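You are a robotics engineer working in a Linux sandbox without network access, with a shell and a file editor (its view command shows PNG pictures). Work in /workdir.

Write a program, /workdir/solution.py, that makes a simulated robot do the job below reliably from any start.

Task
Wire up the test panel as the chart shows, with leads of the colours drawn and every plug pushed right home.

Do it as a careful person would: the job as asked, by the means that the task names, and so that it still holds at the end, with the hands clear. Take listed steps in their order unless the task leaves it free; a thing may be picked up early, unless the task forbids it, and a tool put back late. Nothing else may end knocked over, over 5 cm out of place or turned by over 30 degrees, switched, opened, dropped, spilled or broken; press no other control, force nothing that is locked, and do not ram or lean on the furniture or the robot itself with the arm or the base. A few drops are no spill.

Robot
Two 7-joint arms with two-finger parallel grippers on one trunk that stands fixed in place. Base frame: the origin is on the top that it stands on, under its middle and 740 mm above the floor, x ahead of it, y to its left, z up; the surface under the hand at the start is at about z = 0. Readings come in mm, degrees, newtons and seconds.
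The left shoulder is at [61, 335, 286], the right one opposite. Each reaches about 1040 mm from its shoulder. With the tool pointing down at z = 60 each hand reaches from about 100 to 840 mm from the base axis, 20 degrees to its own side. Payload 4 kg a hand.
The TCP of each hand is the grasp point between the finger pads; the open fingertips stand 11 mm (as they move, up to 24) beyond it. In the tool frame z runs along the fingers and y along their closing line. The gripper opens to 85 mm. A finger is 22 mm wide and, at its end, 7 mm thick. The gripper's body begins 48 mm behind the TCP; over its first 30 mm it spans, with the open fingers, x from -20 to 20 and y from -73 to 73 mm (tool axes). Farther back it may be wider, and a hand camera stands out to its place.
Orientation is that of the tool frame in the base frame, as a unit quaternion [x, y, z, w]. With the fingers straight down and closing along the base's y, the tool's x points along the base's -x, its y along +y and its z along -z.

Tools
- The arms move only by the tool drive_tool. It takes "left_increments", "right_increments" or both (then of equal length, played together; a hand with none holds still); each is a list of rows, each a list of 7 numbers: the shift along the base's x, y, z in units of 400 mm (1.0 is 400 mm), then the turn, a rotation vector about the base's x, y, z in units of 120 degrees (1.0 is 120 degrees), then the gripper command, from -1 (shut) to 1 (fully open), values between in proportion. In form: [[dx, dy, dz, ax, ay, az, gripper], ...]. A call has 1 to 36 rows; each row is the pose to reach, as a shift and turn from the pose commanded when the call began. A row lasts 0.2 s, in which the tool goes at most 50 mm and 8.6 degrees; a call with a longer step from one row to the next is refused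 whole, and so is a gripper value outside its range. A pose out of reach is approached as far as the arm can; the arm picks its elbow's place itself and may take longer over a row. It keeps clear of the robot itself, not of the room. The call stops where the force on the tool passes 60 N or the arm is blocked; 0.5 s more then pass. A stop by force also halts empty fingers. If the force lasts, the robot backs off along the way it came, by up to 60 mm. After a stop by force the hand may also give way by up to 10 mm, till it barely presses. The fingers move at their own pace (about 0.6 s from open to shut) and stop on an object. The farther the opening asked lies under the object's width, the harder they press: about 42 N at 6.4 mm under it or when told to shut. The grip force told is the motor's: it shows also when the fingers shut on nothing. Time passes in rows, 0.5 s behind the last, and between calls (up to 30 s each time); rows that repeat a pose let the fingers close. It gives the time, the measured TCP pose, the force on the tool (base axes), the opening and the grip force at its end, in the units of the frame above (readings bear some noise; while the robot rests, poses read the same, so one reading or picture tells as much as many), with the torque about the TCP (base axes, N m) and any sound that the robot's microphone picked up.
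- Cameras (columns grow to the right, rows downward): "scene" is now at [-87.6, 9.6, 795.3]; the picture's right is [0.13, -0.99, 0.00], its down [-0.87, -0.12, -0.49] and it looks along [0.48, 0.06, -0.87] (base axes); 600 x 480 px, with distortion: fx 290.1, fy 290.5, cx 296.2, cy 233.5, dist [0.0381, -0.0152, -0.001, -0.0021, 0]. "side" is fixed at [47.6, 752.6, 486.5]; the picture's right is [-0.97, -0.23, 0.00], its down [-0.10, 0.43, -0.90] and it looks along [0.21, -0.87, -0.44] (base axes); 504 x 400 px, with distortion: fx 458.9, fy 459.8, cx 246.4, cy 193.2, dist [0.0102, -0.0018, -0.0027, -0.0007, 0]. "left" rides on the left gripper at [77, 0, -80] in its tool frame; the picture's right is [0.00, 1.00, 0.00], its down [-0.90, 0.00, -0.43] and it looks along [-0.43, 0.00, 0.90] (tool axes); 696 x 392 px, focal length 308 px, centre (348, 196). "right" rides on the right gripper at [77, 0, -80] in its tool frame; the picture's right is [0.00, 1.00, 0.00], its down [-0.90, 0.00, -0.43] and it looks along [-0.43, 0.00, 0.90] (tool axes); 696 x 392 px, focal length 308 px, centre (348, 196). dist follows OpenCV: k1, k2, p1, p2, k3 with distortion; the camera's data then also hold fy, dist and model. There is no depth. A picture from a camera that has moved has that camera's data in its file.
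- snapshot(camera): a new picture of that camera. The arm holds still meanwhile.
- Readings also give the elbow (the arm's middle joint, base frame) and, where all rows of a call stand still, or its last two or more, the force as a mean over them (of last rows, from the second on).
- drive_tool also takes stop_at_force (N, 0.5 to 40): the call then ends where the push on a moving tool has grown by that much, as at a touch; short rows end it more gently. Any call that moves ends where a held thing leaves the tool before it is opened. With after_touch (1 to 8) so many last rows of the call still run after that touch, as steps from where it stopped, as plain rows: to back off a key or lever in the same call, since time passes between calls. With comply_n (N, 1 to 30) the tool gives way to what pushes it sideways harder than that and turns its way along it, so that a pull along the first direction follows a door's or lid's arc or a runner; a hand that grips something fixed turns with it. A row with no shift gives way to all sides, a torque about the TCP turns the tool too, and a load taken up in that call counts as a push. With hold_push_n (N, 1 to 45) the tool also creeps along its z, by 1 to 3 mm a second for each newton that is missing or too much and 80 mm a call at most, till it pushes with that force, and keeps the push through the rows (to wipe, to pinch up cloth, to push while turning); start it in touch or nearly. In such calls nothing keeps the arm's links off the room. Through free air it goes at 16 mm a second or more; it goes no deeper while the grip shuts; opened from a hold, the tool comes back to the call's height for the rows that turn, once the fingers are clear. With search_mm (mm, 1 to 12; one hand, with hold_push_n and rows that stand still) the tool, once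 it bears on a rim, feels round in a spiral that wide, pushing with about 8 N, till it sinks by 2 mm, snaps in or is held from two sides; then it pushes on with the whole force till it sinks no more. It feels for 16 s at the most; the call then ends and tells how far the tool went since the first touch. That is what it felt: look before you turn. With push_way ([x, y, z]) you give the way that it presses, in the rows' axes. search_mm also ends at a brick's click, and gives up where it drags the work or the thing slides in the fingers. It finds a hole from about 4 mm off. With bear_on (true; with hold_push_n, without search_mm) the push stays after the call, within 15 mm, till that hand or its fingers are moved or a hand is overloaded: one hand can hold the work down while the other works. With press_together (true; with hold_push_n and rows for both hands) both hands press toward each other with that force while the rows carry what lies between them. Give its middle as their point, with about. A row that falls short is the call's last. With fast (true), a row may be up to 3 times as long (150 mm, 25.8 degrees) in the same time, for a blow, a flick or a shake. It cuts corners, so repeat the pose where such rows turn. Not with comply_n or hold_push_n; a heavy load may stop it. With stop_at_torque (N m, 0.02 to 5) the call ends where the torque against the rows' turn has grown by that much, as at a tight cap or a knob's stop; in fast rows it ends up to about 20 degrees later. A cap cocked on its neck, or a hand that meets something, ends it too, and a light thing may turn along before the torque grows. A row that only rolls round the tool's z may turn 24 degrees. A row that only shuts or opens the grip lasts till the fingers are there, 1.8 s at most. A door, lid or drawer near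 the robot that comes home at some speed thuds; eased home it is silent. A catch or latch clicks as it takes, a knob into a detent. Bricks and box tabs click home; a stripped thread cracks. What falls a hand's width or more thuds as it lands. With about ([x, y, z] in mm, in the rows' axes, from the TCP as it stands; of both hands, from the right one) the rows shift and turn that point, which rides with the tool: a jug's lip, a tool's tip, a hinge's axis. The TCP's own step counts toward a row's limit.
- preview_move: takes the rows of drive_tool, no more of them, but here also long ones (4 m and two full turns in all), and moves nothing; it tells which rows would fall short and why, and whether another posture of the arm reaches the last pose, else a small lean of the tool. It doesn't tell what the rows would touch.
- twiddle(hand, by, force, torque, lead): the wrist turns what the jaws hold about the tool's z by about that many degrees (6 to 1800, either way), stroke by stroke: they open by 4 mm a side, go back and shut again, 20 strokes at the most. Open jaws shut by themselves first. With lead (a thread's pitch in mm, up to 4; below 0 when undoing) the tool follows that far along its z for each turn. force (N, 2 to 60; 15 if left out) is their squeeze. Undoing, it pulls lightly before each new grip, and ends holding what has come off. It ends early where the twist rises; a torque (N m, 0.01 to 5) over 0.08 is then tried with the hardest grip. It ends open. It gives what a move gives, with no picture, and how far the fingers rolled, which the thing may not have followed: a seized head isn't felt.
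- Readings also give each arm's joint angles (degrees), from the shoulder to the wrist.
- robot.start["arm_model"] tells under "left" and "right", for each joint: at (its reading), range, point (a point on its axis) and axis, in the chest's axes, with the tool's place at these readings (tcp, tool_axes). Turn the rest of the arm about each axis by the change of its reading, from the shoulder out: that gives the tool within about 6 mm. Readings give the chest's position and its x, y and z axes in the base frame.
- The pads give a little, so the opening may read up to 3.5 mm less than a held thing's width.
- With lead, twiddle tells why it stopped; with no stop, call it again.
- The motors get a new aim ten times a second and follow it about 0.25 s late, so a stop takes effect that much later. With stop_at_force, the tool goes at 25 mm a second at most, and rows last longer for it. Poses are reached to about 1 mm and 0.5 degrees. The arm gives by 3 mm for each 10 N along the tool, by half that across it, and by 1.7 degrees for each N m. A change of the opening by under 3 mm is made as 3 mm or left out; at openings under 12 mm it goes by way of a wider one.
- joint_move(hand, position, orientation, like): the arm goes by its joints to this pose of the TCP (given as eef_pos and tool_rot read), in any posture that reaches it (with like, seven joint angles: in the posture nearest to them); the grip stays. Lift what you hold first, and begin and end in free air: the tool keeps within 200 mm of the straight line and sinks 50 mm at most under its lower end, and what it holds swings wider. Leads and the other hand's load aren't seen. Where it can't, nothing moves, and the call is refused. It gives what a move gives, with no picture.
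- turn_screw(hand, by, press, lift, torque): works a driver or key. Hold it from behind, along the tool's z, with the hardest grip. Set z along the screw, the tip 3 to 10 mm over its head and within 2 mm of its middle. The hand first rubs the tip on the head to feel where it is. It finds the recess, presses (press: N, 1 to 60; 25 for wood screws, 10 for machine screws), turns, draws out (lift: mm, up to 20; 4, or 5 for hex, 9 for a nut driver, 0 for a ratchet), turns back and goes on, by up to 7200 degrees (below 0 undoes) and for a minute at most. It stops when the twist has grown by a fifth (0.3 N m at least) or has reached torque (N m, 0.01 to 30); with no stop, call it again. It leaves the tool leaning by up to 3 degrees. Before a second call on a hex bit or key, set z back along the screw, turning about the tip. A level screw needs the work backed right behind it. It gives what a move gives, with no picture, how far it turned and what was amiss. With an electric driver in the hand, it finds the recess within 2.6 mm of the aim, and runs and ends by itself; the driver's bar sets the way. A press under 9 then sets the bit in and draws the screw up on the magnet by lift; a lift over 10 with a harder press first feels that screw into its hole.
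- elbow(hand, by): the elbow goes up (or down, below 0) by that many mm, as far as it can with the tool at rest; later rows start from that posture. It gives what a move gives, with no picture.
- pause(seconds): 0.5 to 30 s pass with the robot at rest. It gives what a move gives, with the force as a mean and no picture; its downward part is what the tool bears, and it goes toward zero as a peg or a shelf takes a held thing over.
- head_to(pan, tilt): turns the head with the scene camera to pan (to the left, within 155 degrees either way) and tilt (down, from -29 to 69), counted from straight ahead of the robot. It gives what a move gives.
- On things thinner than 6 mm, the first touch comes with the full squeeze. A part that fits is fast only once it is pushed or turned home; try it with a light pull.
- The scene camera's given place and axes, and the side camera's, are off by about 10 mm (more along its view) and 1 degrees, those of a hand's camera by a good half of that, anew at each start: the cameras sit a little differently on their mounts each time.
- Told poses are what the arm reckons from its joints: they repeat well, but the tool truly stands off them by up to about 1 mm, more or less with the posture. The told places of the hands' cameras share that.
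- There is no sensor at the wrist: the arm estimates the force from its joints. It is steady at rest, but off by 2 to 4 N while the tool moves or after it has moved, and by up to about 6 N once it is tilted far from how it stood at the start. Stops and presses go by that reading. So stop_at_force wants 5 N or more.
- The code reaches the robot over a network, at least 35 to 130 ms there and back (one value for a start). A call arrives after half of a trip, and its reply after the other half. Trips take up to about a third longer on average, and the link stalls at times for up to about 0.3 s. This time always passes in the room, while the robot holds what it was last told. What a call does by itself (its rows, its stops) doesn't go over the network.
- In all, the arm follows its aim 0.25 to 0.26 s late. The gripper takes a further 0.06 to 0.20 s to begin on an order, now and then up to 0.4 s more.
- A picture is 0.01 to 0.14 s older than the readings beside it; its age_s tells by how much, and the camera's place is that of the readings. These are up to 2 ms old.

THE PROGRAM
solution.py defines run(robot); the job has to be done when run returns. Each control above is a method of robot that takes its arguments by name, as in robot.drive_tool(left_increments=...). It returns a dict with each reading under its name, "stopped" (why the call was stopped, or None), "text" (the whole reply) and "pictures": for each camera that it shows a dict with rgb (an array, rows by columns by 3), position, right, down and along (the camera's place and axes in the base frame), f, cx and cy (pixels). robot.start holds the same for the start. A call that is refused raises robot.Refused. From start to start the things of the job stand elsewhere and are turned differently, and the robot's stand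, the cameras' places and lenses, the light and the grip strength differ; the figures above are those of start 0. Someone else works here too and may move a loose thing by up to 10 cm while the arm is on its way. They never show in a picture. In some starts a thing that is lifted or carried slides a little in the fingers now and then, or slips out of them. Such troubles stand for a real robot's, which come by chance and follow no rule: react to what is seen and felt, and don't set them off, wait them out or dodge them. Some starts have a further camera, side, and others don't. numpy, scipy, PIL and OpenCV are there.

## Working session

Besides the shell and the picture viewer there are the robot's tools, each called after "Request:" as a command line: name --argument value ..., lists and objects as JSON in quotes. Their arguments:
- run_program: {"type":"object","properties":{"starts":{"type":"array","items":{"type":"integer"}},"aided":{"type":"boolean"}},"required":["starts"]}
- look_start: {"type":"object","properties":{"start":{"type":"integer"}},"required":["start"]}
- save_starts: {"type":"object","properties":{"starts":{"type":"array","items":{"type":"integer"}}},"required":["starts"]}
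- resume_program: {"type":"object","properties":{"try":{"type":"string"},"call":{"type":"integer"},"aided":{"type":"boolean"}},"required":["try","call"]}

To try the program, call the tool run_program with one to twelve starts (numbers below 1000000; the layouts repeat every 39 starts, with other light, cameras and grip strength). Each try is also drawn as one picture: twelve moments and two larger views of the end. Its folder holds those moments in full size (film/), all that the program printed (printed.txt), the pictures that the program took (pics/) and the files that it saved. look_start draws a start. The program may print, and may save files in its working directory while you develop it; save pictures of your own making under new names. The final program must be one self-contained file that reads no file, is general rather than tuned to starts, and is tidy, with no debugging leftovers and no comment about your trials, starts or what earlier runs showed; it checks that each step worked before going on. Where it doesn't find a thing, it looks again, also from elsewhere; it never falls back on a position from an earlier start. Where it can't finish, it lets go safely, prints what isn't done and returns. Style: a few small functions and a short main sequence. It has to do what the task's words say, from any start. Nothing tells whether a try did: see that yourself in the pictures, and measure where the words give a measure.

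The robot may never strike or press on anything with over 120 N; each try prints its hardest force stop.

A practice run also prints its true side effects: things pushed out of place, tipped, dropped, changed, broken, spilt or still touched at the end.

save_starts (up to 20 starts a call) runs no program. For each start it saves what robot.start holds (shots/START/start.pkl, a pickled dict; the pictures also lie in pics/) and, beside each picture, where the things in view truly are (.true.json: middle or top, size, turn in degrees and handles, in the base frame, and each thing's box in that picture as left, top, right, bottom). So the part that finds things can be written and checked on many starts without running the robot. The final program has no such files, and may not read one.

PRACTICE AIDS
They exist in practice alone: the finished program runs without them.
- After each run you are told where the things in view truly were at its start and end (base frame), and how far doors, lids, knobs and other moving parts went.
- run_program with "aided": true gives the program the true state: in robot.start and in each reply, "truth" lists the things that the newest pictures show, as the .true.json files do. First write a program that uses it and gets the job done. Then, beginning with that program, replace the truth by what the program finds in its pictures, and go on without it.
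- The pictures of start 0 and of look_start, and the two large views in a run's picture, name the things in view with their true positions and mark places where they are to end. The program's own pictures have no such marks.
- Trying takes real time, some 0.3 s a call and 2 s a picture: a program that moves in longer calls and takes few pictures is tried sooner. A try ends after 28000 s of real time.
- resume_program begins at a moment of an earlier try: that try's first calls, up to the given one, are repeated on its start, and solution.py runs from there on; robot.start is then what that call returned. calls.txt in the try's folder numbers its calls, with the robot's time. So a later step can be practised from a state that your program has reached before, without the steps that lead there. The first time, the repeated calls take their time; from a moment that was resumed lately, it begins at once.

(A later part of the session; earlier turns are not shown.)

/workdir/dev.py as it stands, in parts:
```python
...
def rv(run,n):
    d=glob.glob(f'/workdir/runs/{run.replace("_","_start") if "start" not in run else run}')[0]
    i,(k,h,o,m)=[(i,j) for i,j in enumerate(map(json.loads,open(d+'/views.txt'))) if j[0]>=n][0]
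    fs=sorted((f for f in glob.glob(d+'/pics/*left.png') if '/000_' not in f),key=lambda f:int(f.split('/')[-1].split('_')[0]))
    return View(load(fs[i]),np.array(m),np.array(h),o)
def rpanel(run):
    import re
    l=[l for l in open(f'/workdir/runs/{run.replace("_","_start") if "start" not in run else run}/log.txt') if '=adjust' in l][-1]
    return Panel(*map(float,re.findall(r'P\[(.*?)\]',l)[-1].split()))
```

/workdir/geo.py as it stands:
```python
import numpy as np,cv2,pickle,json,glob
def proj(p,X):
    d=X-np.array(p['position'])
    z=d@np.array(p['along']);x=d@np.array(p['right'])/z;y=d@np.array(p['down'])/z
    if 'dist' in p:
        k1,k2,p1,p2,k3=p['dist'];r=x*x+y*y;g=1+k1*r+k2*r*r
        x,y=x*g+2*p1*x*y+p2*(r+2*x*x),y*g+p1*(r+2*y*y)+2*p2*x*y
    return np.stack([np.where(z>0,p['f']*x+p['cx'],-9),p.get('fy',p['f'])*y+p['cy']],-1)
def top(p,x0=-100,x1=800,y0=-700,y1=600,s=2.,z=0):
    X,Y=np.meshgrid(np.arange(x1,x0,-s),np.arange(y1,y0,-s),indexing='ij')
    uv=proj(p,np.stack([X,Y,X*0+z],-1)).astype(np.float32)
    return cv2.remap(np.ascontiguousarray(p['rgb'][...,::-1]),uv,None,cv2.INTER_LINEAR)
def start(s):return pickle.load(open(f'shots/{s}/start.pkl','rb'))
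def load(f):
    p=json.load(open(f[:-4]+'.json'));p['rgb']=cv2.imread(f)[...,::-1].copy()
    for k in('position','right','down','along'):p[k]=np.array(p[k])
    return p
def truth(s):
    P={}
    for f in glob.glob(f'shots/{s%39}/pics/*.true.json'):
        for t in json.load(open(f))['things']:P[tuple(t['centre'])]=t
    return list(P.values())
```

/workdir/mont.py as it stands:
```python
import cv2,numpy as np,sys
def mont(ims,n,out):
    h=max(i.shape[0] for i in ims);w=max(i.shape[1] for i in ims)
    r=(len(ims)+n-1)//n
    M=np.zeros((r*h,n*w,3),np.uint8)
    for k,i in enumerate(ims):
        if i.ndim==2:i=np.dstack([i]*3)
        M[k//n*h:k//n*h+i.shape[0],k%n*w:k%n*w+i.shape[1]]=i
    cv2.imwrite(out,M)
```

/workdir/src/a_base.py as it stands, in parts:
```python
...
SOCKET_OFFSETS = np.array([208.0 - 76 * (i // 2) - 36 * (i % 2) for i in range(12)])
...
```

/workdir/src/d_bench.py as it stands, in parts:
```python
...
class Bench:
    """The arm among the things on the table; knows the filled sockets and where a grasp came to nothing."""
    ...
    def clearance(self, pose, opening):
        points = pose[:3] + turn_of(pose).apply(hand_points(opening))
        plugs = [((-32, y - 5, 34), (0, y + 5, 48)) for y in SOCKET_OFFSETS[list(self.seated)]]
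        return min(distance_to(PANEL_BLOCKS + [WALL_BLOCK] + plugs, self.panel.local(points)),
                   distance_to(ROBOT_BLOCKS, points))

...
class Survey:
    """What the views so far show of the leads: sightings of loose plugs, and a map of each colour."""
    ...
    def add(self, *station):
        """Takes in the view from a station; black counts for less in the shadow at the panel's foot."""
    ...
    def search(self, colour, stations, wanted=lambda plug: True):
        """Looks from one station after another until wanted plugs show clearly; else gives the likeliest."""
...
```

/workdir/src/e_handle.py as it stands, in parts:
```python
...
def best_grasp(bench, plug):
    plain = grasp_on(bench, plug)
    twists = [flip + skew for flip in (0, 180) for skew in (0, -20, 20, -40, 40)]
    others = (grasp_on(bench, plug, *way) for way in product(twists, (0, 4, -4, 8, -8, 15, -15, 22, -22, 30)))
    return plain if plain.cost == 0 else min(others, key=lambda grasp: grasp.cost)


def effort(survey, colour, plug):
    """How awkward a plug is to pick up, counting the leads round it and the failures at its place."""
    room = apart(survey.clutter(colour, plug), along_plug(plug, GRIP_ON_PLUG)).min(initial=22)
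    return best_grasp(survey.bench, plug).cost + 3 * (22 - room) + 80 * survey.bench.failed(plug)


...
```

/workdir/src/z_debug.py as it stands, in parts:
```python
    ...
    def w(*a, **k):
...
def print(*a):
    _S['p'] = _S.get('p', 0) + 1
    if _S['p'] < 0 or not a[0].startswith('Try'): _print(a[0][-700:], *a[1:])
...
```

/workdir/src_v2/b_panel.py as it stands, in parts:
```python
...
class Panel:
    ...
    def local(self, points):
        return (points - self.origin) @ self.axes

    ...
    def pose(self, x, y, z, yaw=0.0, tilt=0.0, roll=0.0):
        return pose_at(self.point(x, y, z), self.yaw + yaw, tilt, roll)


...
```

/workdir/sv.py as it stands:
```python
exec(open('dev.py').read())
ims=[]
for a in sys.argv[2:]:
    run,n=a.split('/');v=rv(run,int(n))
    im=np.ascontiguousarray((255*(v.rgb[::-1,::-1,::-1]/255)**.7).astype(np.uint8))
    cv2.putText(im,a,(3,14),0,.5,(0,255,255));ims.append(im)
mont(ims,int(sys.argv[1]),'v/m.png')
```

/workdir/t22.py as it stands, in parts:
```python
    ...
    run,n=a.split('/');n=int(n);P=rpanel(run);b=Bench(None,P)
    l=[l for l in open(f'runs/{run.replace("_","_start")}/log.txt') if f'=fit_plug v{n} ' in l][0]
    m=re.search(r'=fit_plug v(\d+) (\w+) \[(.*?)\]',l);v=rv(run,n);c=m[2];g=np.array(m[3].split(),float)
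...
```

View /workdir/runs/018_start108/film.png

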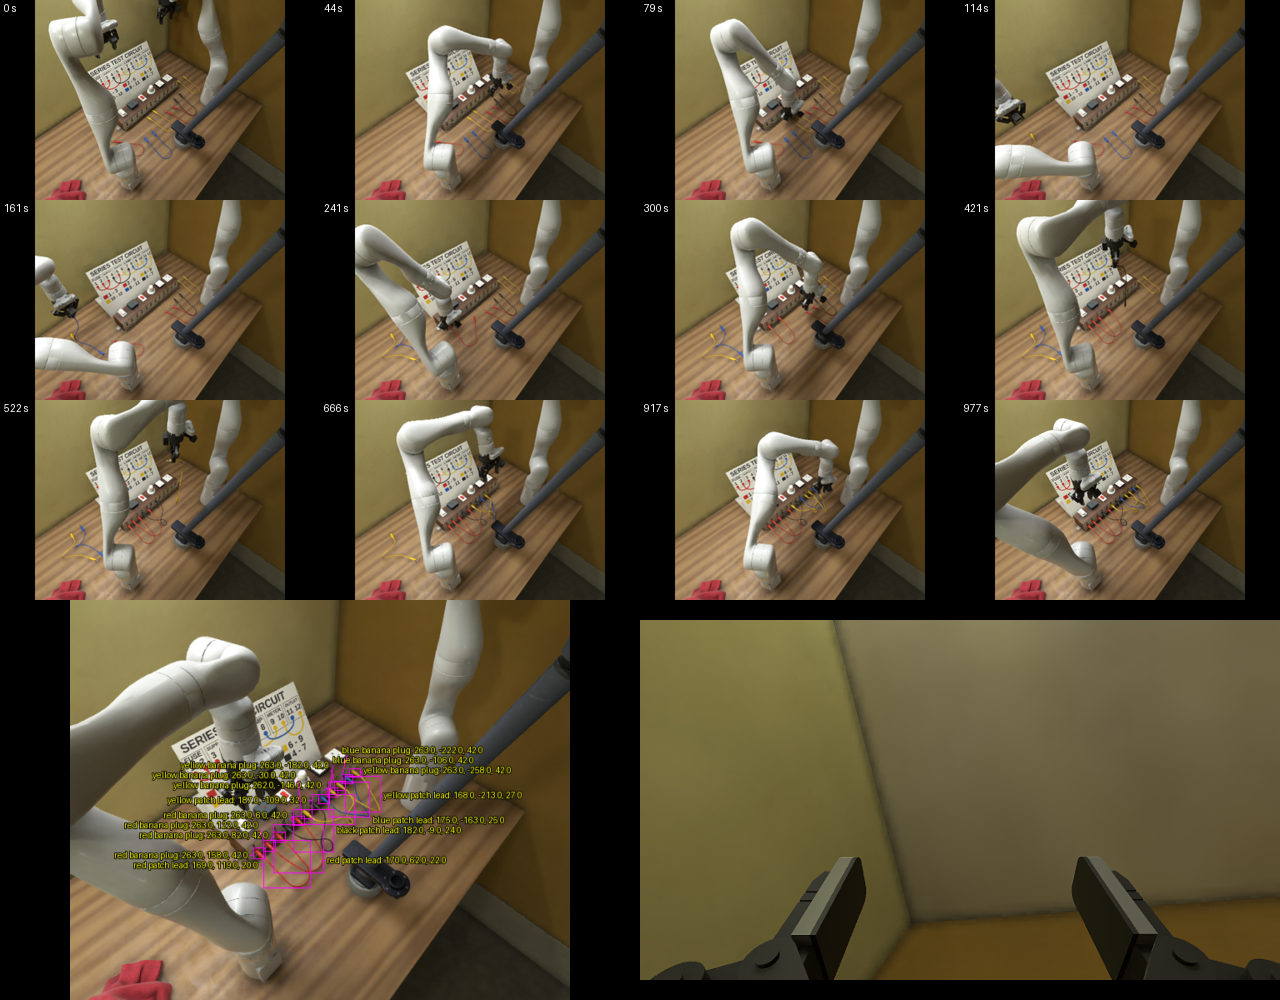

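```bash
cd /workdir && awk '$1>=385 && $1<=440' runs/018_start108/log.txt | grep -v "(8 8" | cut -c1-140; awk '$1>=402 && $1<=423' runs/018_start108/moves.txt | cut -c1-118; grep "seat_gap  8" runs/018_start108/log.txt; awk '$1>=100 && $1<=114' runs/018_start108/moves.txt | cut -c1-128
```

```text
386 660s  =push_home  -> True
390 664s   =fit_plug v390 blue [263.8 -106.0 42.0 0.0 0.0] (4 1 0.10 1 0.20) (front pin) -> ([263.8 -105.8 42.0 -0.1 0.0] 1.00)
390 664s  =seat_gap  7 -> -0.93
390 664s =plug_first_end -> ([144.9 -186.0 5.6] ([255.2 351.5 5.6 -168.0 0.0] [465.2 338.0 5.6 -6.0 0.0]))
390 664s >plug_second_end  7 10 [144.9 -186.0 5.6] ([255.2 351.5 5.6 -168.0 0.0] [465.2 338.0 5.6 -6.0 0.0])
393 666s  survey blu(-64 -100 -36 98) bla(-116 49 6 41)
393 666s  >pick_up  blue [210.4 -150.8 5.6 -36.0 0.0]
399 675s   =fit_plug v399 blue [210.9 -150.9 5.7 -34.7 -0.4] (4 4 0.50 8 3) -> ([211.0 -151.1 5.6 -34.7 0.3] 1.00)
402 678s   =fit_plug v402 blue [6.1 0.0 -2.4 0.0 0.2] (3 1 0.25 0.50 2) -> ([6.5 -0.2 -2.4 -0.5 -0.5] 0.49)
402 678s  =pick_up -> (blue [6.5 -0.2 -2.4 -0.5 -0.5] True)
402 678s  >enter_socket  (blue [6.5 -0.2 -2.4 -0.5 -0.5] True) 10
406 685s   STOP : the arm was blocked; the commanded pose is no [-2.6 13.5 -3.8]
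408 689s   STOP : the arm was blocked; the commanded pose is no [-4.0 15.0 -1.9]
409 689s   =fit_plug v409 blue [6.5 -0.2 -2.4 -0.5 -0.5] (0.40 1 3 0.50 6) -> ([6.5 0.4 -3.7 -0.3 1.3] 0.52)
409 689s   =socket_shift v409 P[274.8 -50.0 0.0] 10 -> [0.0 0.0 0.0]
411 692s   STOP : the arm was blocked; the commanded pose is no [-5.3 13.6 -2.4]
416 700s   =fit_plug v416 blue [6.5 -0.2 -2.4 -0.5 -0.5] (0.40 1 3 0.50 6) -> ([6.5 -0.0 -2.1 -0.3 -0.4] 0.45)
416 700s  =enter_socket -> (False (blue [6.5 -0.2 -2.4 -0.5 -0.5] True))
416 700s  =roomiest  # [199.9 -222.0 0.0] # 22 -> [200.9 -214.0 5.6 0.0 0.0]
416 700s  >lay_down  (blue [6.5 -0.2 -2.4 -0.5 -0.5] True) [200.9 -214.0 5.6 0.0 0.0]
421 708s   STOP : the arm was blocked; the commanded pose is no [3.1 9.3 2.6]
424 716s  >pick_up  blue [200.9 -214.0 5.6 0.0 0.0]
436 730s   =fit_plug v436 blue [214.4 -199.7 5.9 -26.0 0.0] (4 4 0.50 8 3) -> ([214.7 -199.1 5.9 -26.7 0.3] 0.99)
438 733s  !! pick_up Trouble('the fingers did not close on the blue plug')
438 733s >let_go 
440 738s  STOP ): the arm was blocked; the commanded pose is n [2.8 6.7 -10.3]
403 680s [205.7 -146.1 68.1 -34.8 -0.4 -0.2] F [3.2 1.0 -8.4] w 11.50 q 40 56 -60 92 -128 -64 -79
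404 682s [225.3 -191.1 58.2 1.1 0.0 4.8] F [-6.3 33.1 -13.0] w 11.50 q 49 60 -52 75 -134 -72 -105
405 683s [225.7 -194.9 41.0 1.1 0.5 4.2] F [-4.3 31.8 -1.9] w 11.50 q 50 61 -50 76 -133 -69 -106
406 685s [227.5 -189.7 42.5 0.5 1.1 5.2] F [-2.6 13.5 -3.8] w 11.50 q 50 61 -51 76 -132 -71 -106 stopped in row 5 (lef
407 687s [228.7 -196.5 40.4 0.8 0.8 4.5] F [-7.1 32.1 -1.5] w 11.50 q 50 61 -51 75 -132 -71 -106
408 689s [228.5 -191.1 42.3 1.1 1.7 5.1] F [-4.0 15.0 -1.9] w 11.50 q 50 61 -52 76 -131 -71 -107 stopped in row 5 (lef
410 691s [233.7 -196.4 40.3 0.7 0.3 4.4] F [-12.5 33.3 -2.6] w 11.50 q 48 62 -53 75 -131 -71 -106
411 692s [232.7 -190.0 41.6 0.8 1.0 5.5] F [-5.3 13.6 -2.4] w 11.50 q 49 62 -53 75 -130 -73 -106 stopped in row 5 (lef
412 694s [235.0 -196.3 40.8 1.0 1.0 4.6] F [-12.3 33.5 -1.4] w 11.50 q 48 63 -54 74 -130 -72 -106
413 696s [240.5 -195.2 40.2 0.8 0.0 4.8] F [-21.3 35.8 -1.9] w 11.50 q 48 63 -54 74 -130 -73 -105
414 698s [238.7 -183.3 48.0 0.6 0.7 -4.7] F [-3.9 3.6 -2.3] w 11.50 q 41 57 -55 89 -127 -58 -111 the left tool went si
415 700s [221.0 -183.2 47.0 0.6 0.9 -4.8] F [1.1 -1.0 -1.7] w 11.50 q 43 56 -54 90 -126 -56 -114
417 701s [220.5 -177.9 67.0 0.7 0.7 -4.1] F [-0.2 6.9 -8.9] w 11.50 q 42 54 -56 90 -129 -59 -112
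418 702s [195.6 -170.4 67.2 1.0 1.3 -4.1] F [9.8 6.7 -10.1] w 11.50 q 44 53 -55 93 -128 -57 -116
419 704s [190.4 -174.5 25.0 0.7 1.1 -4.7] F [3.5 3.7 0.8] w 11.50 q 46 56 -52 95 -124 -53 -120
420 706s [205.4 -196.6 22.4 1.2 1.6 2.7] F [9.3 26.3 6.9] w 11.50 q 51 62 -52 80 -129 -66 -112
421 708s [206.1 -191.1 23.3 1.0 2.3 3.6] F [3.1 9.3 2.6] w 11.50 q 51 62 -52 80 -128 -67 -112 stopped in row 4 (left h
422 709s [204.2 -197.2 22.3 1.0 1.6 2.7] F [10.3 26.6 8.7] w 11.50 q 50 62 -52 80 -128 -66 -113
423 710s [205.9 -194.5 13.1 1.0 2.1 3.3] F [9.1 25.4 13.3] w 11.50 q 51 63 -52 80 -127 -66 -113
351 586s  =seat_gap  8 -> -0.18
586 956s =seat_gap  8 -> 0.35
100 224s [251.3 158.7 47.2 -0.8 -9.2 -0.1] F [-12.3 -0.3 -0.9] w 11.50 q -7 42 -60 131 -134 -42 -87
101 224s [252.2 159.0 47.1 -1.1 -9.5 -0.2] F [-16.9 -2.0 0.3] w 11.50 q -7 43 -60 131 -134 -42 -86
102 225s [253.5 158.7 46.9 -0.8 -9.5 0.2] F [-20.2 -1.0 1.0] w 11.50 q -7 43 -60 131 -134 -43 -86
103 226s [256.8 158.6 47.1 -0.9 -9.6 0.2] F [-21.6 -1.8 1.0] w 11.20 q -7 43 -60 130 -134 -43 -85
104 227s [259.1 158.3 47.2 -0.8 -9.4 0.0] F [-23.5 -2.7 3.3] w 11.20 q -7 43 -60 130 -134 -43 -85
105 228s [259.2 158.4 47.2 -0.8 -9.5 0.0] F [-32.2 -3.8 1.8] w 11.20 q -7 43 -60 130 -134 -43 -85
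106 229s [259.2 158.4 47.2 -0.8 -9.5 0.0] F [-38.4 -4.0 5.9] w 11.20 q -7 43 -60 130 -134 -43 -85
107 230s [259.1 158.4 47.2 -0.9 -9.6 0.0] F [-44.9 -5.6 6.6] w 11.20 q -7 43 -60 130 -134 -43 -85
108 231s [259.2 158.2 47.2 -0.5 -9.6 -0.0] F [-47.1 -5.7 4.8] w 11.20 q -7 43 -60 130 -135 -43 -85
109 233s [259.2 158.2 47.0 -0.6 -8.4 0.1] F [-3.6 0.2 -2.8] w 11.20 q -7 42 -60 131 -133 -42 -87
110 234s [259.6 157.1 47.8 -0.6 -8.4 0.1] F [-3.4 -0.9 -0.2] w 23.40 q -7 42 -60 131 -133 -43 -87
111 235s [260.3 158.5 90.1 -0.3 -8.3 -0.0] F [0.5 -0.1 -2.0] w 24.10 q -13 38 -68 128 -141 -49 -81
112 236s [233.0 158.2 91.0 0.0 0.1 -0.1] F [0.7 0.0 -0.6] w 36.00 q -6 28 -67 137 -137 -39 -94
113 237s [233.3 158.1 66.2 -0.0 -0.1 -0.1] F [0.7 -0.4 1.1] w 36.00 q 0 30 -59 139 -130 -34 -99
```

```bash
cd /workdir && awk '$1>=438 && $1<=520' runs/018_start108/log.txt | grep -v "fit_plug" | cut -c1-140; awk '$1>=80 && $1<=135' runs/018_start108/log.txt | grep -v "(8 8" | cut -c1-140; rm -f v/m.png; python sv.py 2 018_108/390 018_108/393 018_108/399 018_108/409 018_108/416 018_108/436
```

```text
438 733s  !! pick_up Trouble('the fingers did not close on the blue plug')
438 733s >let_go 
440 738s  STOP ): the arm was blocked; the commanded pose is n [2.8 6.7 -10.3]
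441 739s STOP : the arm was blocked; the commanded pose is no [0.0 2.1 -12.6]
443 744s >plug_second_end  7 10 [144.9 -186.0 5.6] ([255.2 351.5 5.6 -168.0 0.0] [465.2 338.0 5.6 -6.0 0.0])
446 748s  survey blu(-58 -144 -36 82)
446 748s  >pick_up  blue [216.4 -194.3 5.6 -36.0 0.0]
455 759s  =pick_up -> (blue [5.4 -0.1 -1.8 0.2 -3.3] True)
455 759s  >enter_socket  (blue [5.4 -0.1 -1.8 0.2 -3.3] True) 10
459 764s   =socket_shift v459 P[274.8 -50.0 0.0] 10 -> [0.0 0.0 0.0]
461 768s  =enter_socket -> (True (blue [5.4 -0.1 -1.8 0.2 -3.3] True))
469 776s  =push_home  -> True
473 780s  =seat_gap  10 -> -0.85
476 783s survey bla(-118 50 18 58)
476 783s >plug_first_end  9 yellow
479 787s  survey bla(-118 50 18 59)
482 796s  survey yel(-10 446 -156 94) yel(190 450 -6 85)
482 796s  =roomiest  # [174.9 -337.0 0.0] # 45 -> [264.9 -352.0 5.6 -31.7 0.0]
482 796s  >pick_up  yellow [465.2 400.8 5.6 -6.0 0.0]
491 807s  =pick_up -> (yellow [5.0 0.2 -1.2 -0.1 0.6] True)
491 807s  >trail_lead  [276.4 -400.7 5.6] 50 [227.9 -182.2 43.3 0.1 -0.6 0.0]
495 842s  >enter_socket  (yellow [5.0 0.2 -1.2 -0.1 0.6] True) 9
498 846s   =socket_shift v498 P[274.8 -50.0 0.0] 9 -> [0.0 0.0 0.0]
500 849s  =enter_socket -> (True (yellow [5.0 0.2 -1.2 -0.1 0.6] True))
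507 856s  =push_home  -> True
511 860s  =seat_gap  9 -> -1.17
511 860s =plug_first_end -> ([264.9 -352.0 5.6] ([264.2 396.3 5.6 -156.0 0.0] [465.2 400.8 5.6 -6.0 0.0]))
511 860s >plug_second_end  9 11 [264.9 -352.0 5.6] ([264.2 396.3 5.6 -156.0 0.0] [465.2 400.8 5.6 -6.0 0.0])
514 863s  survey yel(-1 -280 -36 91) bla(-119 52 18 58)
514 863s  >pick_up  yellow [273.3 -330.7 5.6 -36.0 0.0]
81 177s  survey red(-97 -29 12 99) red(-16 307 36 97) red(-49 355 36 97) red(-99 -85 18 96) yel(-7 447 -156 98) yel(15 -332 0 43) yel(2 -275
81 177s  =roomiest  # [174.8 3.0 0.0] # 45 -> [189.8 18.0 5.6 -59.0 0.0]
81 177s  >pick_up  red [224.9 305.5 5.6 36.0 0.0]
87 186s   =fit_plug v87 red [224.8 305.4 5.6 36.0 -1.1] (4 4 0.50 8 3) -> ([224.6 305.7 5.6 35.9 0.7] 0.81)
90 190s   =fit_plug v90 red [6.2 0.0 -3.9 0.0 8.1] (3 1 0.25 0.50 2) -> ([6.2 -0.2 -3.9 0.3 8.2] 0.62)
90 190s  =pick_up -> (red [6.2 -0.2 -3.9 0.3 8.2] True)
90 190s  >trail_lead  [177.7 -30.5 5.6] 50 [227.2 158.2 46.8 -0.3 -8.2 0.0]
93 215s  >enter_socket  (red [6.2 -0.2 -3.9 0.3 8.2] True) 0
96 218s   =fit_plug v96 red [6.2 -0.2 -3.9 0.3 8.2] (0.40 1 3 0.50 6) -> ([6.1 0.2 -3.4 0.3 7.8] 0.61)
96 218s   =socket_shift v96 P[274.8 -50.0 0.0] 0 -> [-0.0 0.3 0.2]
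98 222s  =enter_socket -> (True (red [6.2 -0.2 -3.9 0.3 8.2] True))
110 234s  =push_home  -> False
114 237s   =fit_plug v114 red [262.8 158.0 42.0 0.0 0.0] (4 1 0.10 1 0.20) (front pin) -> ([261.4 158.5 42.0 -0.6 0.0] 1.00)
114 237s  =seat_gap  0 -> 1.37
114 237s  >grip_seated  0 1.37
118 243s  =grip_seated -> (red [8.0 0.0 -1.0 0.0 0.0] True)
124 250s  =push_home  -> True
128 252s   =fit_plug v128 red [264.8 158.0 42.0 0.0 0.0] (4 1 0.10 1 0.20) (front pin) -> ([262.5 158.5 42.0 0.1 0.0] 1.00)
128 252s  =seat_gap  0 -> 0.25
128 252s =plug_first_end -> ([189.8 18.0 5.6] ([176.9 -80.0 5.6 12.0 0.0] [257.9 257.5 5.6 36.0 0.0] [224.9 305.5 5.6 36.0 0.0] [175.4 -135.
128 252s >plug_second_end  0 2 [189.8 18.0 5.6] ([176.9 -80.0 5.6 12.0 0.0] [257.9 257.5 5.6 36.0 0.0] [224.9 305.5 5.6 36.0 0.0] [175.4 -13
131 255s  survey red(-69 61 -42 99) red(-96 -30 12 98) red(-98 -84 18 98) yel(-9 446 -156 99) yel(0 -274 -12 41) blu(-18 403 -168 98) blu(11
131 255s  >pick_up  red [204.9 11.0 5.6 -42.0 0.0]
```

View /workdir/v/m.png

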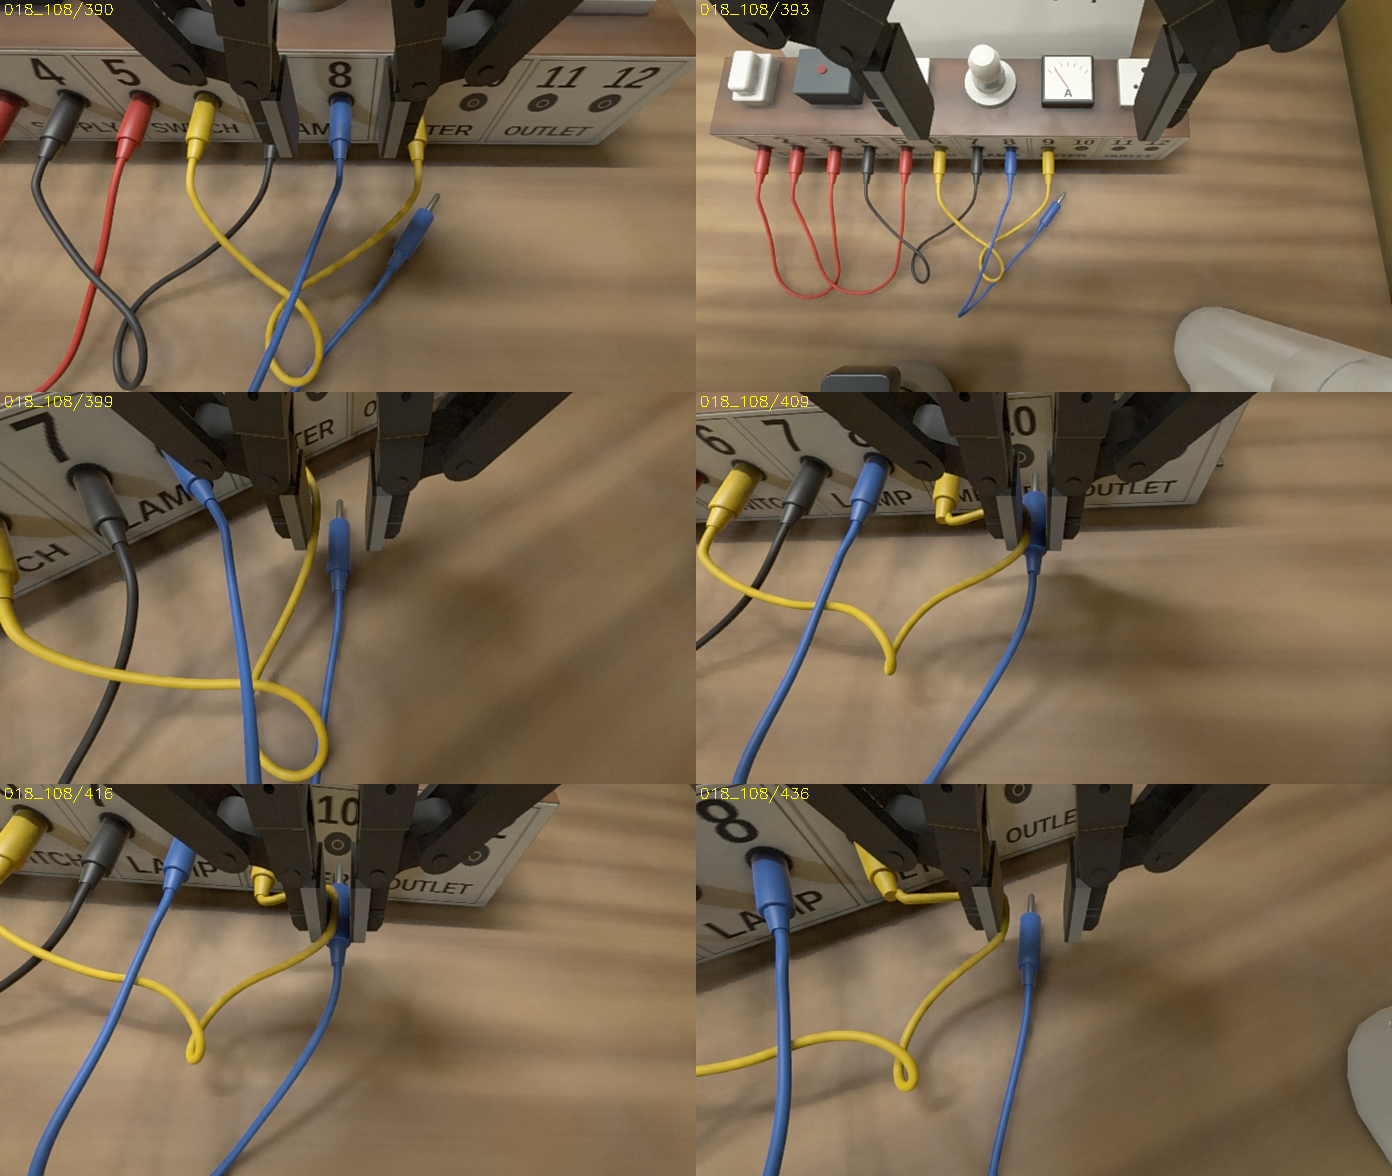

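```bash
cd /workdir && cat > t29.py <<'EOF'
exec(open('dev.py').read())
import re
for d in sorted(glob.glob(f'runs/{sys.argv[1]}_start*')):
    run=d.split('/')[-1]
    try:P=rpanel(run)
    except Exception:continue
    out=[];f=None
    for l in open(d+'/log.txt'):
        m=re.search(r'>plug_second_end +(\d+) \d+ \[(.*?)\]',l)
        if m:f=int(m[1]);w=P.local(np.array(m[2].split(),float))
        m=re.search(r'>pick_up +(\w+) \[(.*?)\]',l)
        if m and f is not None:
            p=np.array(m[2].split(),float);q=P.local(p[:3]);out.append('%d:(%d %d)>(%d %d %d)'%(f,w[0],w[1]-SOCKET_OFFSETS[f],q[0],q[1]-SOCKET_OFFSETS[f],p[3]));f=None
    print(run[9:],int(P.origin[0]+.5),*out)
EOF
python t29.py 018;python t29.py 012 | cut -c1-230
```

```text
100 426 0:(-100 -155)>(-87 -157 -48) 1:(-100 -155)>(-90 -162 -54) 3:(-100 -155)>(-91 -154 -54) 5:(-99 -155)>(-93 -151 -54) 7:(-99 -155)>(-98 -142 -72) 9:(-129 -125)>(-134 -112 -90)
101 425 0:(-100 -155)>(-88 -162 -54) 1:(-115 -155)>(-104 -161 -60) 3:(-100 -155)>(-89 -165 -54) 5:(-99 -155)>(-91 -153 -54) 7:(-99 -155)>(-98 -140 -72) 9:(-99 -155)>(-97 -141 -72)
102 325 0:(-100 -140)>(-102 -113 -90) 1:(-100 -155)>(-89 -161 -54) 3:(-100 -155)>(-90 -164 -54) 5:(-100 -155)>(-102 -118 -84) 7:(-99 -155)>(-100 -139 -72) 9:(-84 -155)>(-86 -140 -72)
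103 425 0:(-100 -139)>(-90 -148 -48) 1:(-100 -124)>(-93 -133 -48) 3:(-100 -154)>(-90 -164 -54) 5:(-100 -154)>(-89 -151 -48) 7:(-100 -154)>(-99 -137 -72) 9:(-100 -154)>(-99 -139 -72)
107 425 0:(-100 -155)>(-89 -163 -54) 1:(-99 -155)>(-88 -163 -54) 3:(-100 -155)>(-89 -163 -54) 5:(-100 -155)>(-102 -118 -84) 7:(-100 -155)>(-99 -142 -72) 9:(-100 -155)>(-95 -150 -54)
108 275 0:(-85 -140)>(-69 -147 -42) 1:(-85 -125)>(-71 -134 -36) 3:(-70 -125)>(-66 -106 -66) 5:(-99 -140)>(-103 -110 -90) 7:(-129 -80)>(-64 -44 -36) 7:(-129 -80)>(-58 -88 -36) 9:(-9 -170)>(-1 -148 -36) 9:(-9 -170)>(-72 -52 -30)
80 325 0:(-100 -155)>(-86 -158 -48) 1:(-99 -155)>(-89 -161 -54) 3:(-99 -140)>(-106 -114 -90) 5:(-99 -155)>(-99 -143 -78) 7:(-99 -155)>(-97 -130 -72) 9:(-84 -155)>(-84 -140 -66)
86 425 0:(-99 -154)>(-88 -160 -54) 1:(-99 -154)>(-89 -160 -48) 3:(-100 -154)>(-111 -172 -144) 5:(-100 -154)>(-102 -109 -90) 7:(-100 -154)>(-93 -149 -54) 9:(-100 -154)>(-97 -143 -78)
91 326 0:(-100 -154)>(-89 -160 -54) 1:(-100 -154)>(-86 -158 -48) 3:(-100 -154)>(-70 -195 -54) 5:(-99 -154)>(-88 -153 -48) 7:(-100 -154)>(-99 -140 -72) 9:(-85 -155)>(-84 -143 -66)
93 425 0:(-99 -155)>(-89 -163 -54) 1:(-100 -155)>(-86 -156 -48) 3:(-99 -155)>(-91 -163 -54) 5:(-99 -155)>(-94 -152 -54) 7:(-99 -155)>(-98 -144 -72) 9:(-99 -110)>(-104 -102 -72)Traceback (most recent call last):
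  File "/workdir/t29.py", line 10, in <module>
    if m:f=int(m[1]);w=P.local(np.array(m[2].split(),float))
                       ~~~~~~~^^^^^^^^^^^^^^^^^^^^^^^^^^^^^^
  File "/workdir/src/b_panel.py", line 14, in local
    return (points - self.origin) @ self.axes
            ~~~~~~~^~~~~~~~~~~~~
ValueError: operands could not be broadcast together with shapes (5,) (3,) 
```

```bash
cd /workdir && for a in "86 272 281" "91 268 283"; do set -- $a; awk -v a=$2 -v b=$3 '$1>=a && $1<=b' runs/018_start$1/log.txt | grep -v "(8 8\|survey\|roomiest" | cut -c1-140; awk -v b=$3 '$1>=b-4 && $1<=b' runs/018_start$1/moves.txt | cut -c1-118; done; rm -f v/m.png; python sv.py 2 018_86/278 018_86/284 018_91/280 018_91/286
```

```text
273 467s  >pick_up  yellow [402.6 -349.3 5.6 -30.0 0.0]
279 477s   =fit_plug v279 yellow [402.1 -348.4 5.6 -27.8 -0.7] (4 4 0.50 8 3) -> ([401.9 -348.6 5.7 -28.1 -0.7] 1.00)
281 481s  !! pick_up Trouble('the fingers did not close on the yellow plug')
281 481s >let_go 
277 476s [397.0 -344.9 50.4 -27.6 1.7 -12.3] F [0.2 -0.4 0.9] w 18.20 q 49 78 -60 28 -129 -78 -45
278 477s [397.2 -344.7 27.8 -27.6 -0.2 -11.2] F [-0.8 -0.8 0.1] w 18.20 q 52 81 -60 20 -129 -81 -41
280 479s [396.3 -347.0 15.1 -27.7 0.2 -10.4] F [-0.4 -5.4 9.2] w 18.20 q 53 82 -60 19 -129 -81 -41
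281 481s [397.0 -346.0 15.1 -27.4 0.2 -11.3] F [-1.9 1.6 9.6] w 0.00 q 52 82 -60 22 -129 -79 -42
269 452s   =fit_plug v269 black [316.1 -19.2 42.0 0.2 0.0] (4 1 0.10 1 0.20) (front pin) -> ([314.2 -19.4 42.0 0.1 0.0] 0.93)
269 452s  =seat_gap  6 -> -0.11
272 455s >plug_first_end  5 yellow
275 458s  >pick_up  yellow [250.2 -282.5 5.6 -60.0 0.0]
281 467s   =fit_plug v281 yellow [250.8 -284.5 5.8 -62.5 -0.3] (4 4 0.50 8 3) -> ([250.5 -284.6 5.9 -62.8 -0.2] 0.98)
283 471s  !! pick_up Trouble('the fingers did not close on the yellow plug')
283 471s >let_go 
279 466s [248.2 -279.4 49.8 -62.7 0.1 0.2] F [-0.1 0.5 1.9] w 24.40 q 54 68 -55 57 -128 -76 -36
280 467s [248.1 -279.4 26.7 -62.7 0.1 0.2] F [-0.8 1.3 0.3] w 24.40 q 53 70 -55 58 -127 -74 -37
282 469s [246.9 -280.4 10.7 -62.7 0.3 0.3] F [-1.6 1.0 6.2] w 24.80 q 54 71 -54 59 -126 -72 -38
283 471s [246.6 -280.5 10.6 -62.8 0.3 -0.3] F [-1.2 1.4 6.9] w 11.10 q 53 71 -54 59 -126 -72 -37
```

View /workdir/v/m.png

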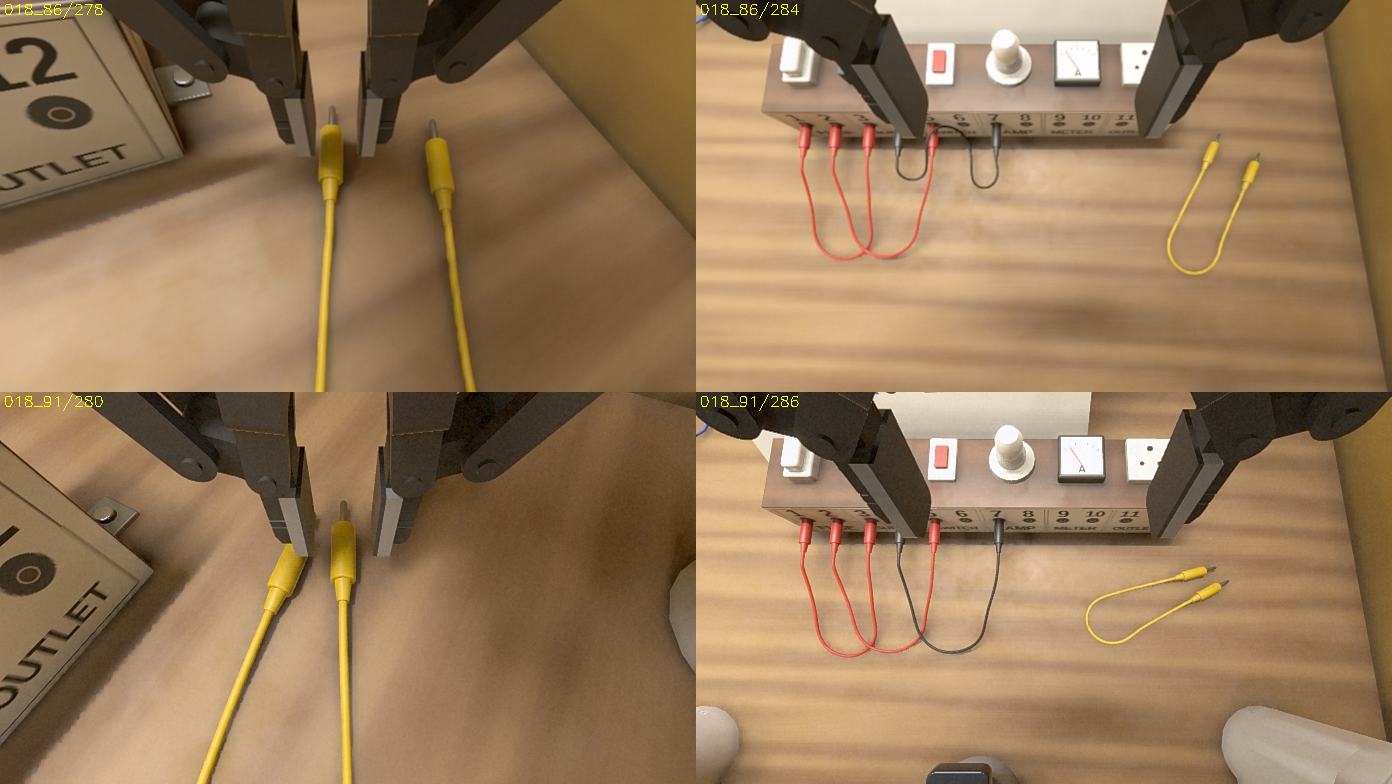

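```bash
cd /workdir && cat > t30.py <<'EOF'
exec(open('dev.py').read())
import re
for a in sys.argv[1:]:
    run,sock,c=a.split('/');P=rpanel(run);b=Bench(None,P);s=Survey(b)
    b.seated={k:'red' for k in {'0':[],'3':[0,1,2,4],'5':[0,1,2,3,4,6]}[sock]}
    L=open(f'runs/{run.replace("_","_start")}/log.txt').readlines()
    i=[i for i,l in enumerate(L) if f'>plug_first_end  {sock} ' in l][0];n=int(L[i+1].split()[0])
    b.overview=lambda *a:rv(run,n);s.add()
    for p,sc in s.sightings[c]:
        g=best_grasp(b,p)
        print(a,n,P.local(p[:3])[:2].round(),p[3],round(sc,2),'effort %d grasp %d'%(effort(s,c,p),g.cost),g.pose[3:].round(),g.true,'clr %.0f'%b.clearance(g.pose,g.opening))
EOF
python t30.py 018_80/3/black 018_86/3/black 018_108/3/black 018_102/0/red 018_102/5/yellow 018_107/5/yellow 018_108/5/yellow
```

```text
018_80/3/black 206 [ -29. -182.] 0.0 0.65 effort 0 grasp 0 [0. 0. 0.] True clr 9
018_80/3/black 206 [ -54. -125.] -174.0 0.56 effort 43 grasp 43 [6. 0. 0.] False clr 16
018_80/3/black 206 [ -62. -182.] 174.0 0.43 effort 43 grasp 43 [-6.  0.  0.] False clr 23
018_80/3/black 206 [ -23. -125.] 0.0 0.07 effort 6 grasp 6 [0. 4. 0.] True clr 10
018_80/3/black 206 [-17.  38.] 96.0 0.07 effort 454 grasp 453 [-224.   -8.    0.] False clr -20
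018_80/3/black 206 [-14.  85.] -90.0 0.04 effort 430 grasp 430 [-90.   0.   0.] True clr -24
018_80/3/black 206 [-15. 166.] -84.0 -0.0 effort 468 grasp 433 [-84.   0.   0.] True clr -24
018_80/3/black 206 [-17. -41.] -96.0 -0.01 effort 422 grasp 422 [44. 30.  0.] False clr -11
018_80/3/black 206 [-13. 121.] 90.0 -0.02 effort 465 grasp 465 [50. 22.  0.] False clr -16
018_86/3/black 208 [ -28. -143.] -6.0 0.74 effort 6 grasp 6 [-6.  4.  0.] True clr 9
018_86/3/black 208 [-37. -83.] 174.0 0.56 effort 49 grasp 49 [-6.  4.  0.] False clr 6
018_86/3/black 208 [-15.  37.] 90.0 0.14 effort 463 grasp 463 [50. 15.  0.] False clr -18
018_86/3/black 208 [-13.  85.] -90.0 0.12 effort 425 grasp 423 [-90.   0.   0.] True clr -23
018_86/3/black 208 [-13. 118.] 90.0 0.1 effort 460 grasp 460 [-230.    0.    0.] False clr -23
018_86/3/black 208 [ -60. -137.] 162.0 0.41 effort 43 grasp 43 [-18.   0.   0.] False clr 10
018_86/3/black 208 [-18. -93.] -96.0 0.03 effort 406 grasp 406 [44. 30.  0.] False clr -9
018_86/3/black 208 [ -18. -135.] -96.0 0.01 effort 405 grasp 405 [44. 30.  0.] False clr -9
018_86/3/black 208 [-16. 168.] 96.0 0.0 effort 484 grasp 443 [-224.   -8.    0.] False clr -19
018_86/3/black 208 [-16.  -3.] -96.0 -0.01 effort 421 grasp 421 [-96.   0.   0.] True clr -23
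018_108/3/black 227 [ -70. -186.] -48.0 0.93 effort 1 grasp 1 [-48.   0.   0.] True clr 5
018_108/3/black 227 [-13.  38.] 90.0 0.31 effort 465 grasp 465 [50. 22.  0.] False clr -16
018_108/3/black 227 [ -43. -123.] -48.0 0.61 effort 45 grasp 45 [-8.  0.  0.] False clr 13
018_108/3/black 227 [-13.  86.] -90.0 0.17 effort 428 grasp 428 [-90.   0.   0.] True clr -24
018_108/3/black 227 [-15. 122.] 90.0 0.17 effort 460 grasp 460 [50. 15.  0.] False clr -18
018_108/3/black 227 [ -16. -142.] -96.0 0.13 effort 421 grasp 421 [-96.   0.   0.] True clr -23
018_108/3/black 227 [-13. -93.] -84.0 0.05 effort 430 grasp 430 [-84.  -4.   0.] True clr -23
018_108/3/black 227 [-16. -57.] -96.0 0.02 effort 421 grasp 421 [-96.   0.   0.] True clr -23
018_108/3/black 227 [-16.   2.] -96.0 0.0 effort 421 grasp 421 [-96.   0.   0.] True clr -23
018_108/3/black 227 [-16. -25.] 96.0 -0.01 effort 436 grasp 436 [-44.  30.   0.] False clr -11
018_102/0/red 81 [-92. -75.] -6.0 0.99 effort 0 grasp 0 [-6.  0.  0.] True clr 30
018_102/0/red 81 [-86. -17.] -6.0 0.97 effort 0 grasp 0 [-6.  0.  0.] True clr 30
018_102/0/red 81 [ 55. 291.] 0.0 0.91 effort 25 grasp 8 [0. 4. 0.] True clr 5
018_102/5/yellow 272 [  37. -349.] -36.0 0.97 effort 6 grasp 6 [-36.   4.   0.] True clr 14
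018_107/5/yellow 274 [  -1. -342.] -6.0 0.99 effort 24 grasp 24 [ -6.   8. -13.] True clr 29
018_107/5/yellow 274 [   7. -285.] -6.0 0.99 effort 65 grasp 65 [-186.  -15.    0.] False clr 12
018_108/5/yellow 291 [  19. -337.] -6.0 1.0 effort 6 grasp 6 [-6.  0. -6.] True clr 30
018_108/5/yellow 291 [  23. -279.] -6.0 0.99 effort 95 grasp 95 [-186.  -22.    0.] False clr 4
```

```bash
cd /workdir && for a in "107 322" "107 392" "80 399" "91 452"; do set -- $a; awk -v b=$2 '$1>=b-14 && $1<=b' runs/018_start$1/log.txt | grep  "(0.40\|socket_shift" | cut -c1-140; awk -v b=$2 '$1>=b-2 && $1<=b+3' runs/018_start$1/moves.txt | cut -c1-76 | sed -n '1p;2p;3p;6p'; done
```

```text
319 542s   =fit_plug v319 yellow [4.7 -0.2 -1.4 0.2 -0.9] (0.40 1 3 0.50 6) -> ([4.7 -0.2 -0.8 -0.1 2.1] 0.59)
319 542s   =socket_shift v319 P[424.8 -50.0 0.1] 8 -> [0.0 -0.2 -0.0]
320 543s [386.9 -146.7 44.0 0.1 1.0 -0.2] F [0.7 0.6 0.6] w 11.60 q 31 62 -5
321 545s [396.7 -145.8 43.1 -0.0 0.7 0.3] F [-4.5 3.4 -0.9] w 11.60 q 31 62 
322 548s [401.8 -145.5 43.5 -0.5 -0.1 -0.1] F [0.4 0.6 0.1] w 11.60 q 30 63 
325 551s [402.7 -145.6 44.0 -0.7 -0.9 0.3] F [-13.5 6.1 3.9] w 11.60 q 30 64
389 662s   =fit_plug v389 blue [6.3 -0.5 -0.4 -0.1 0.3] (0.40 1 3 0.50 6) -> ([6.4 0.0 -0.7 -0.0 1.4] 0.57)
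389 662s   =socket_shift v389 P[424.8 -50.0 0.1] 10 -> [0.0 0.0 0.0]
390 663s [384.1 -221.5 43.0 0.3 -0.2 -0.1] F [1.0 1.3 0.0] w 11.20 q 40 69 -
391 666s [395.2 -222.1 42.8 0.3 -0.5 0.0] F [-4.0 1.7 1.0] w 11.20 q 40 69 -
392 668s [400.7 -221.6 43.1 -0.2 -0.8 -0.3] F [-1.2 0.0 -0.6] w 11.20 q 40 7
395 671s [401.3 -222.0 43.4 -0.5 -1.6 0.1] F [-13.6 5.8 3.7] w 11.20 q 40 70
396 678s   =fit_plug v396 blue [6.5 0.9 -0.7 0.0 0.0] (0.40 1 3 0.50 6) -> ([6.5 0.5 0.4 -0.3 -0.0] 0.54)
396 678s   =socket_shift v396 P[325.1 0.4 0.1] 10 -> [0.0 0.0 0.0]
397 679s [285.4 -172.4 42.7 0.3 -0.1 -0.5] F [-0.5 0.1 -1.3] w 11.50 q 39 60
398 681s [295.4 -171.8 43.0 0.2 -0.3 -0.2] F [-6.6 1.7 0.3] w 11.20 q 38 60 
399 684s [300.4 -171.9 43.2 -0.0 -0.7 -0.3] F [-1.6 0.1 -0.9] w 11.20 q 38 6
402 687s [301.1 -171.7 43.6 -0.5 -1.6 -0.1] F [-14.0 2.9 1.6] w 11.20 q 37 6
449 763s   =fit_plug v449 yellow [6.4 -0.3 -1.1 0.1 0.5] (0.40 1 3 0.50 6) -> ([6.3 -0.2 -1.4 0.1 1.3] 0.53)
449 763s   =socket_shift v449 P[326.0 0.8 0.2] 9 -> [0.0 0.0 0.0]
450 764s [285.4 -130.6 43.7 0.1 -0.3 0.1] F [-0.6 1.1 -0.1] w 11.50 q 35 57 
451 766s [296.5 -131.1 43.5 -0.1 -0.8 0.1] F [-5.0 1.3 0.6] w 11.50 q 34 57 
452 770s [302.2 -130.8 44.0 -0.5 -1.5 -0.1] F [0.1 2.2 -0.4] w 11.50 q 33 58
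455 773s [302.2 -130.7 44.4 -0.8 -2.3 0.2] F [-13.5 5.4 1.7] w 11.50 q 33 58
```

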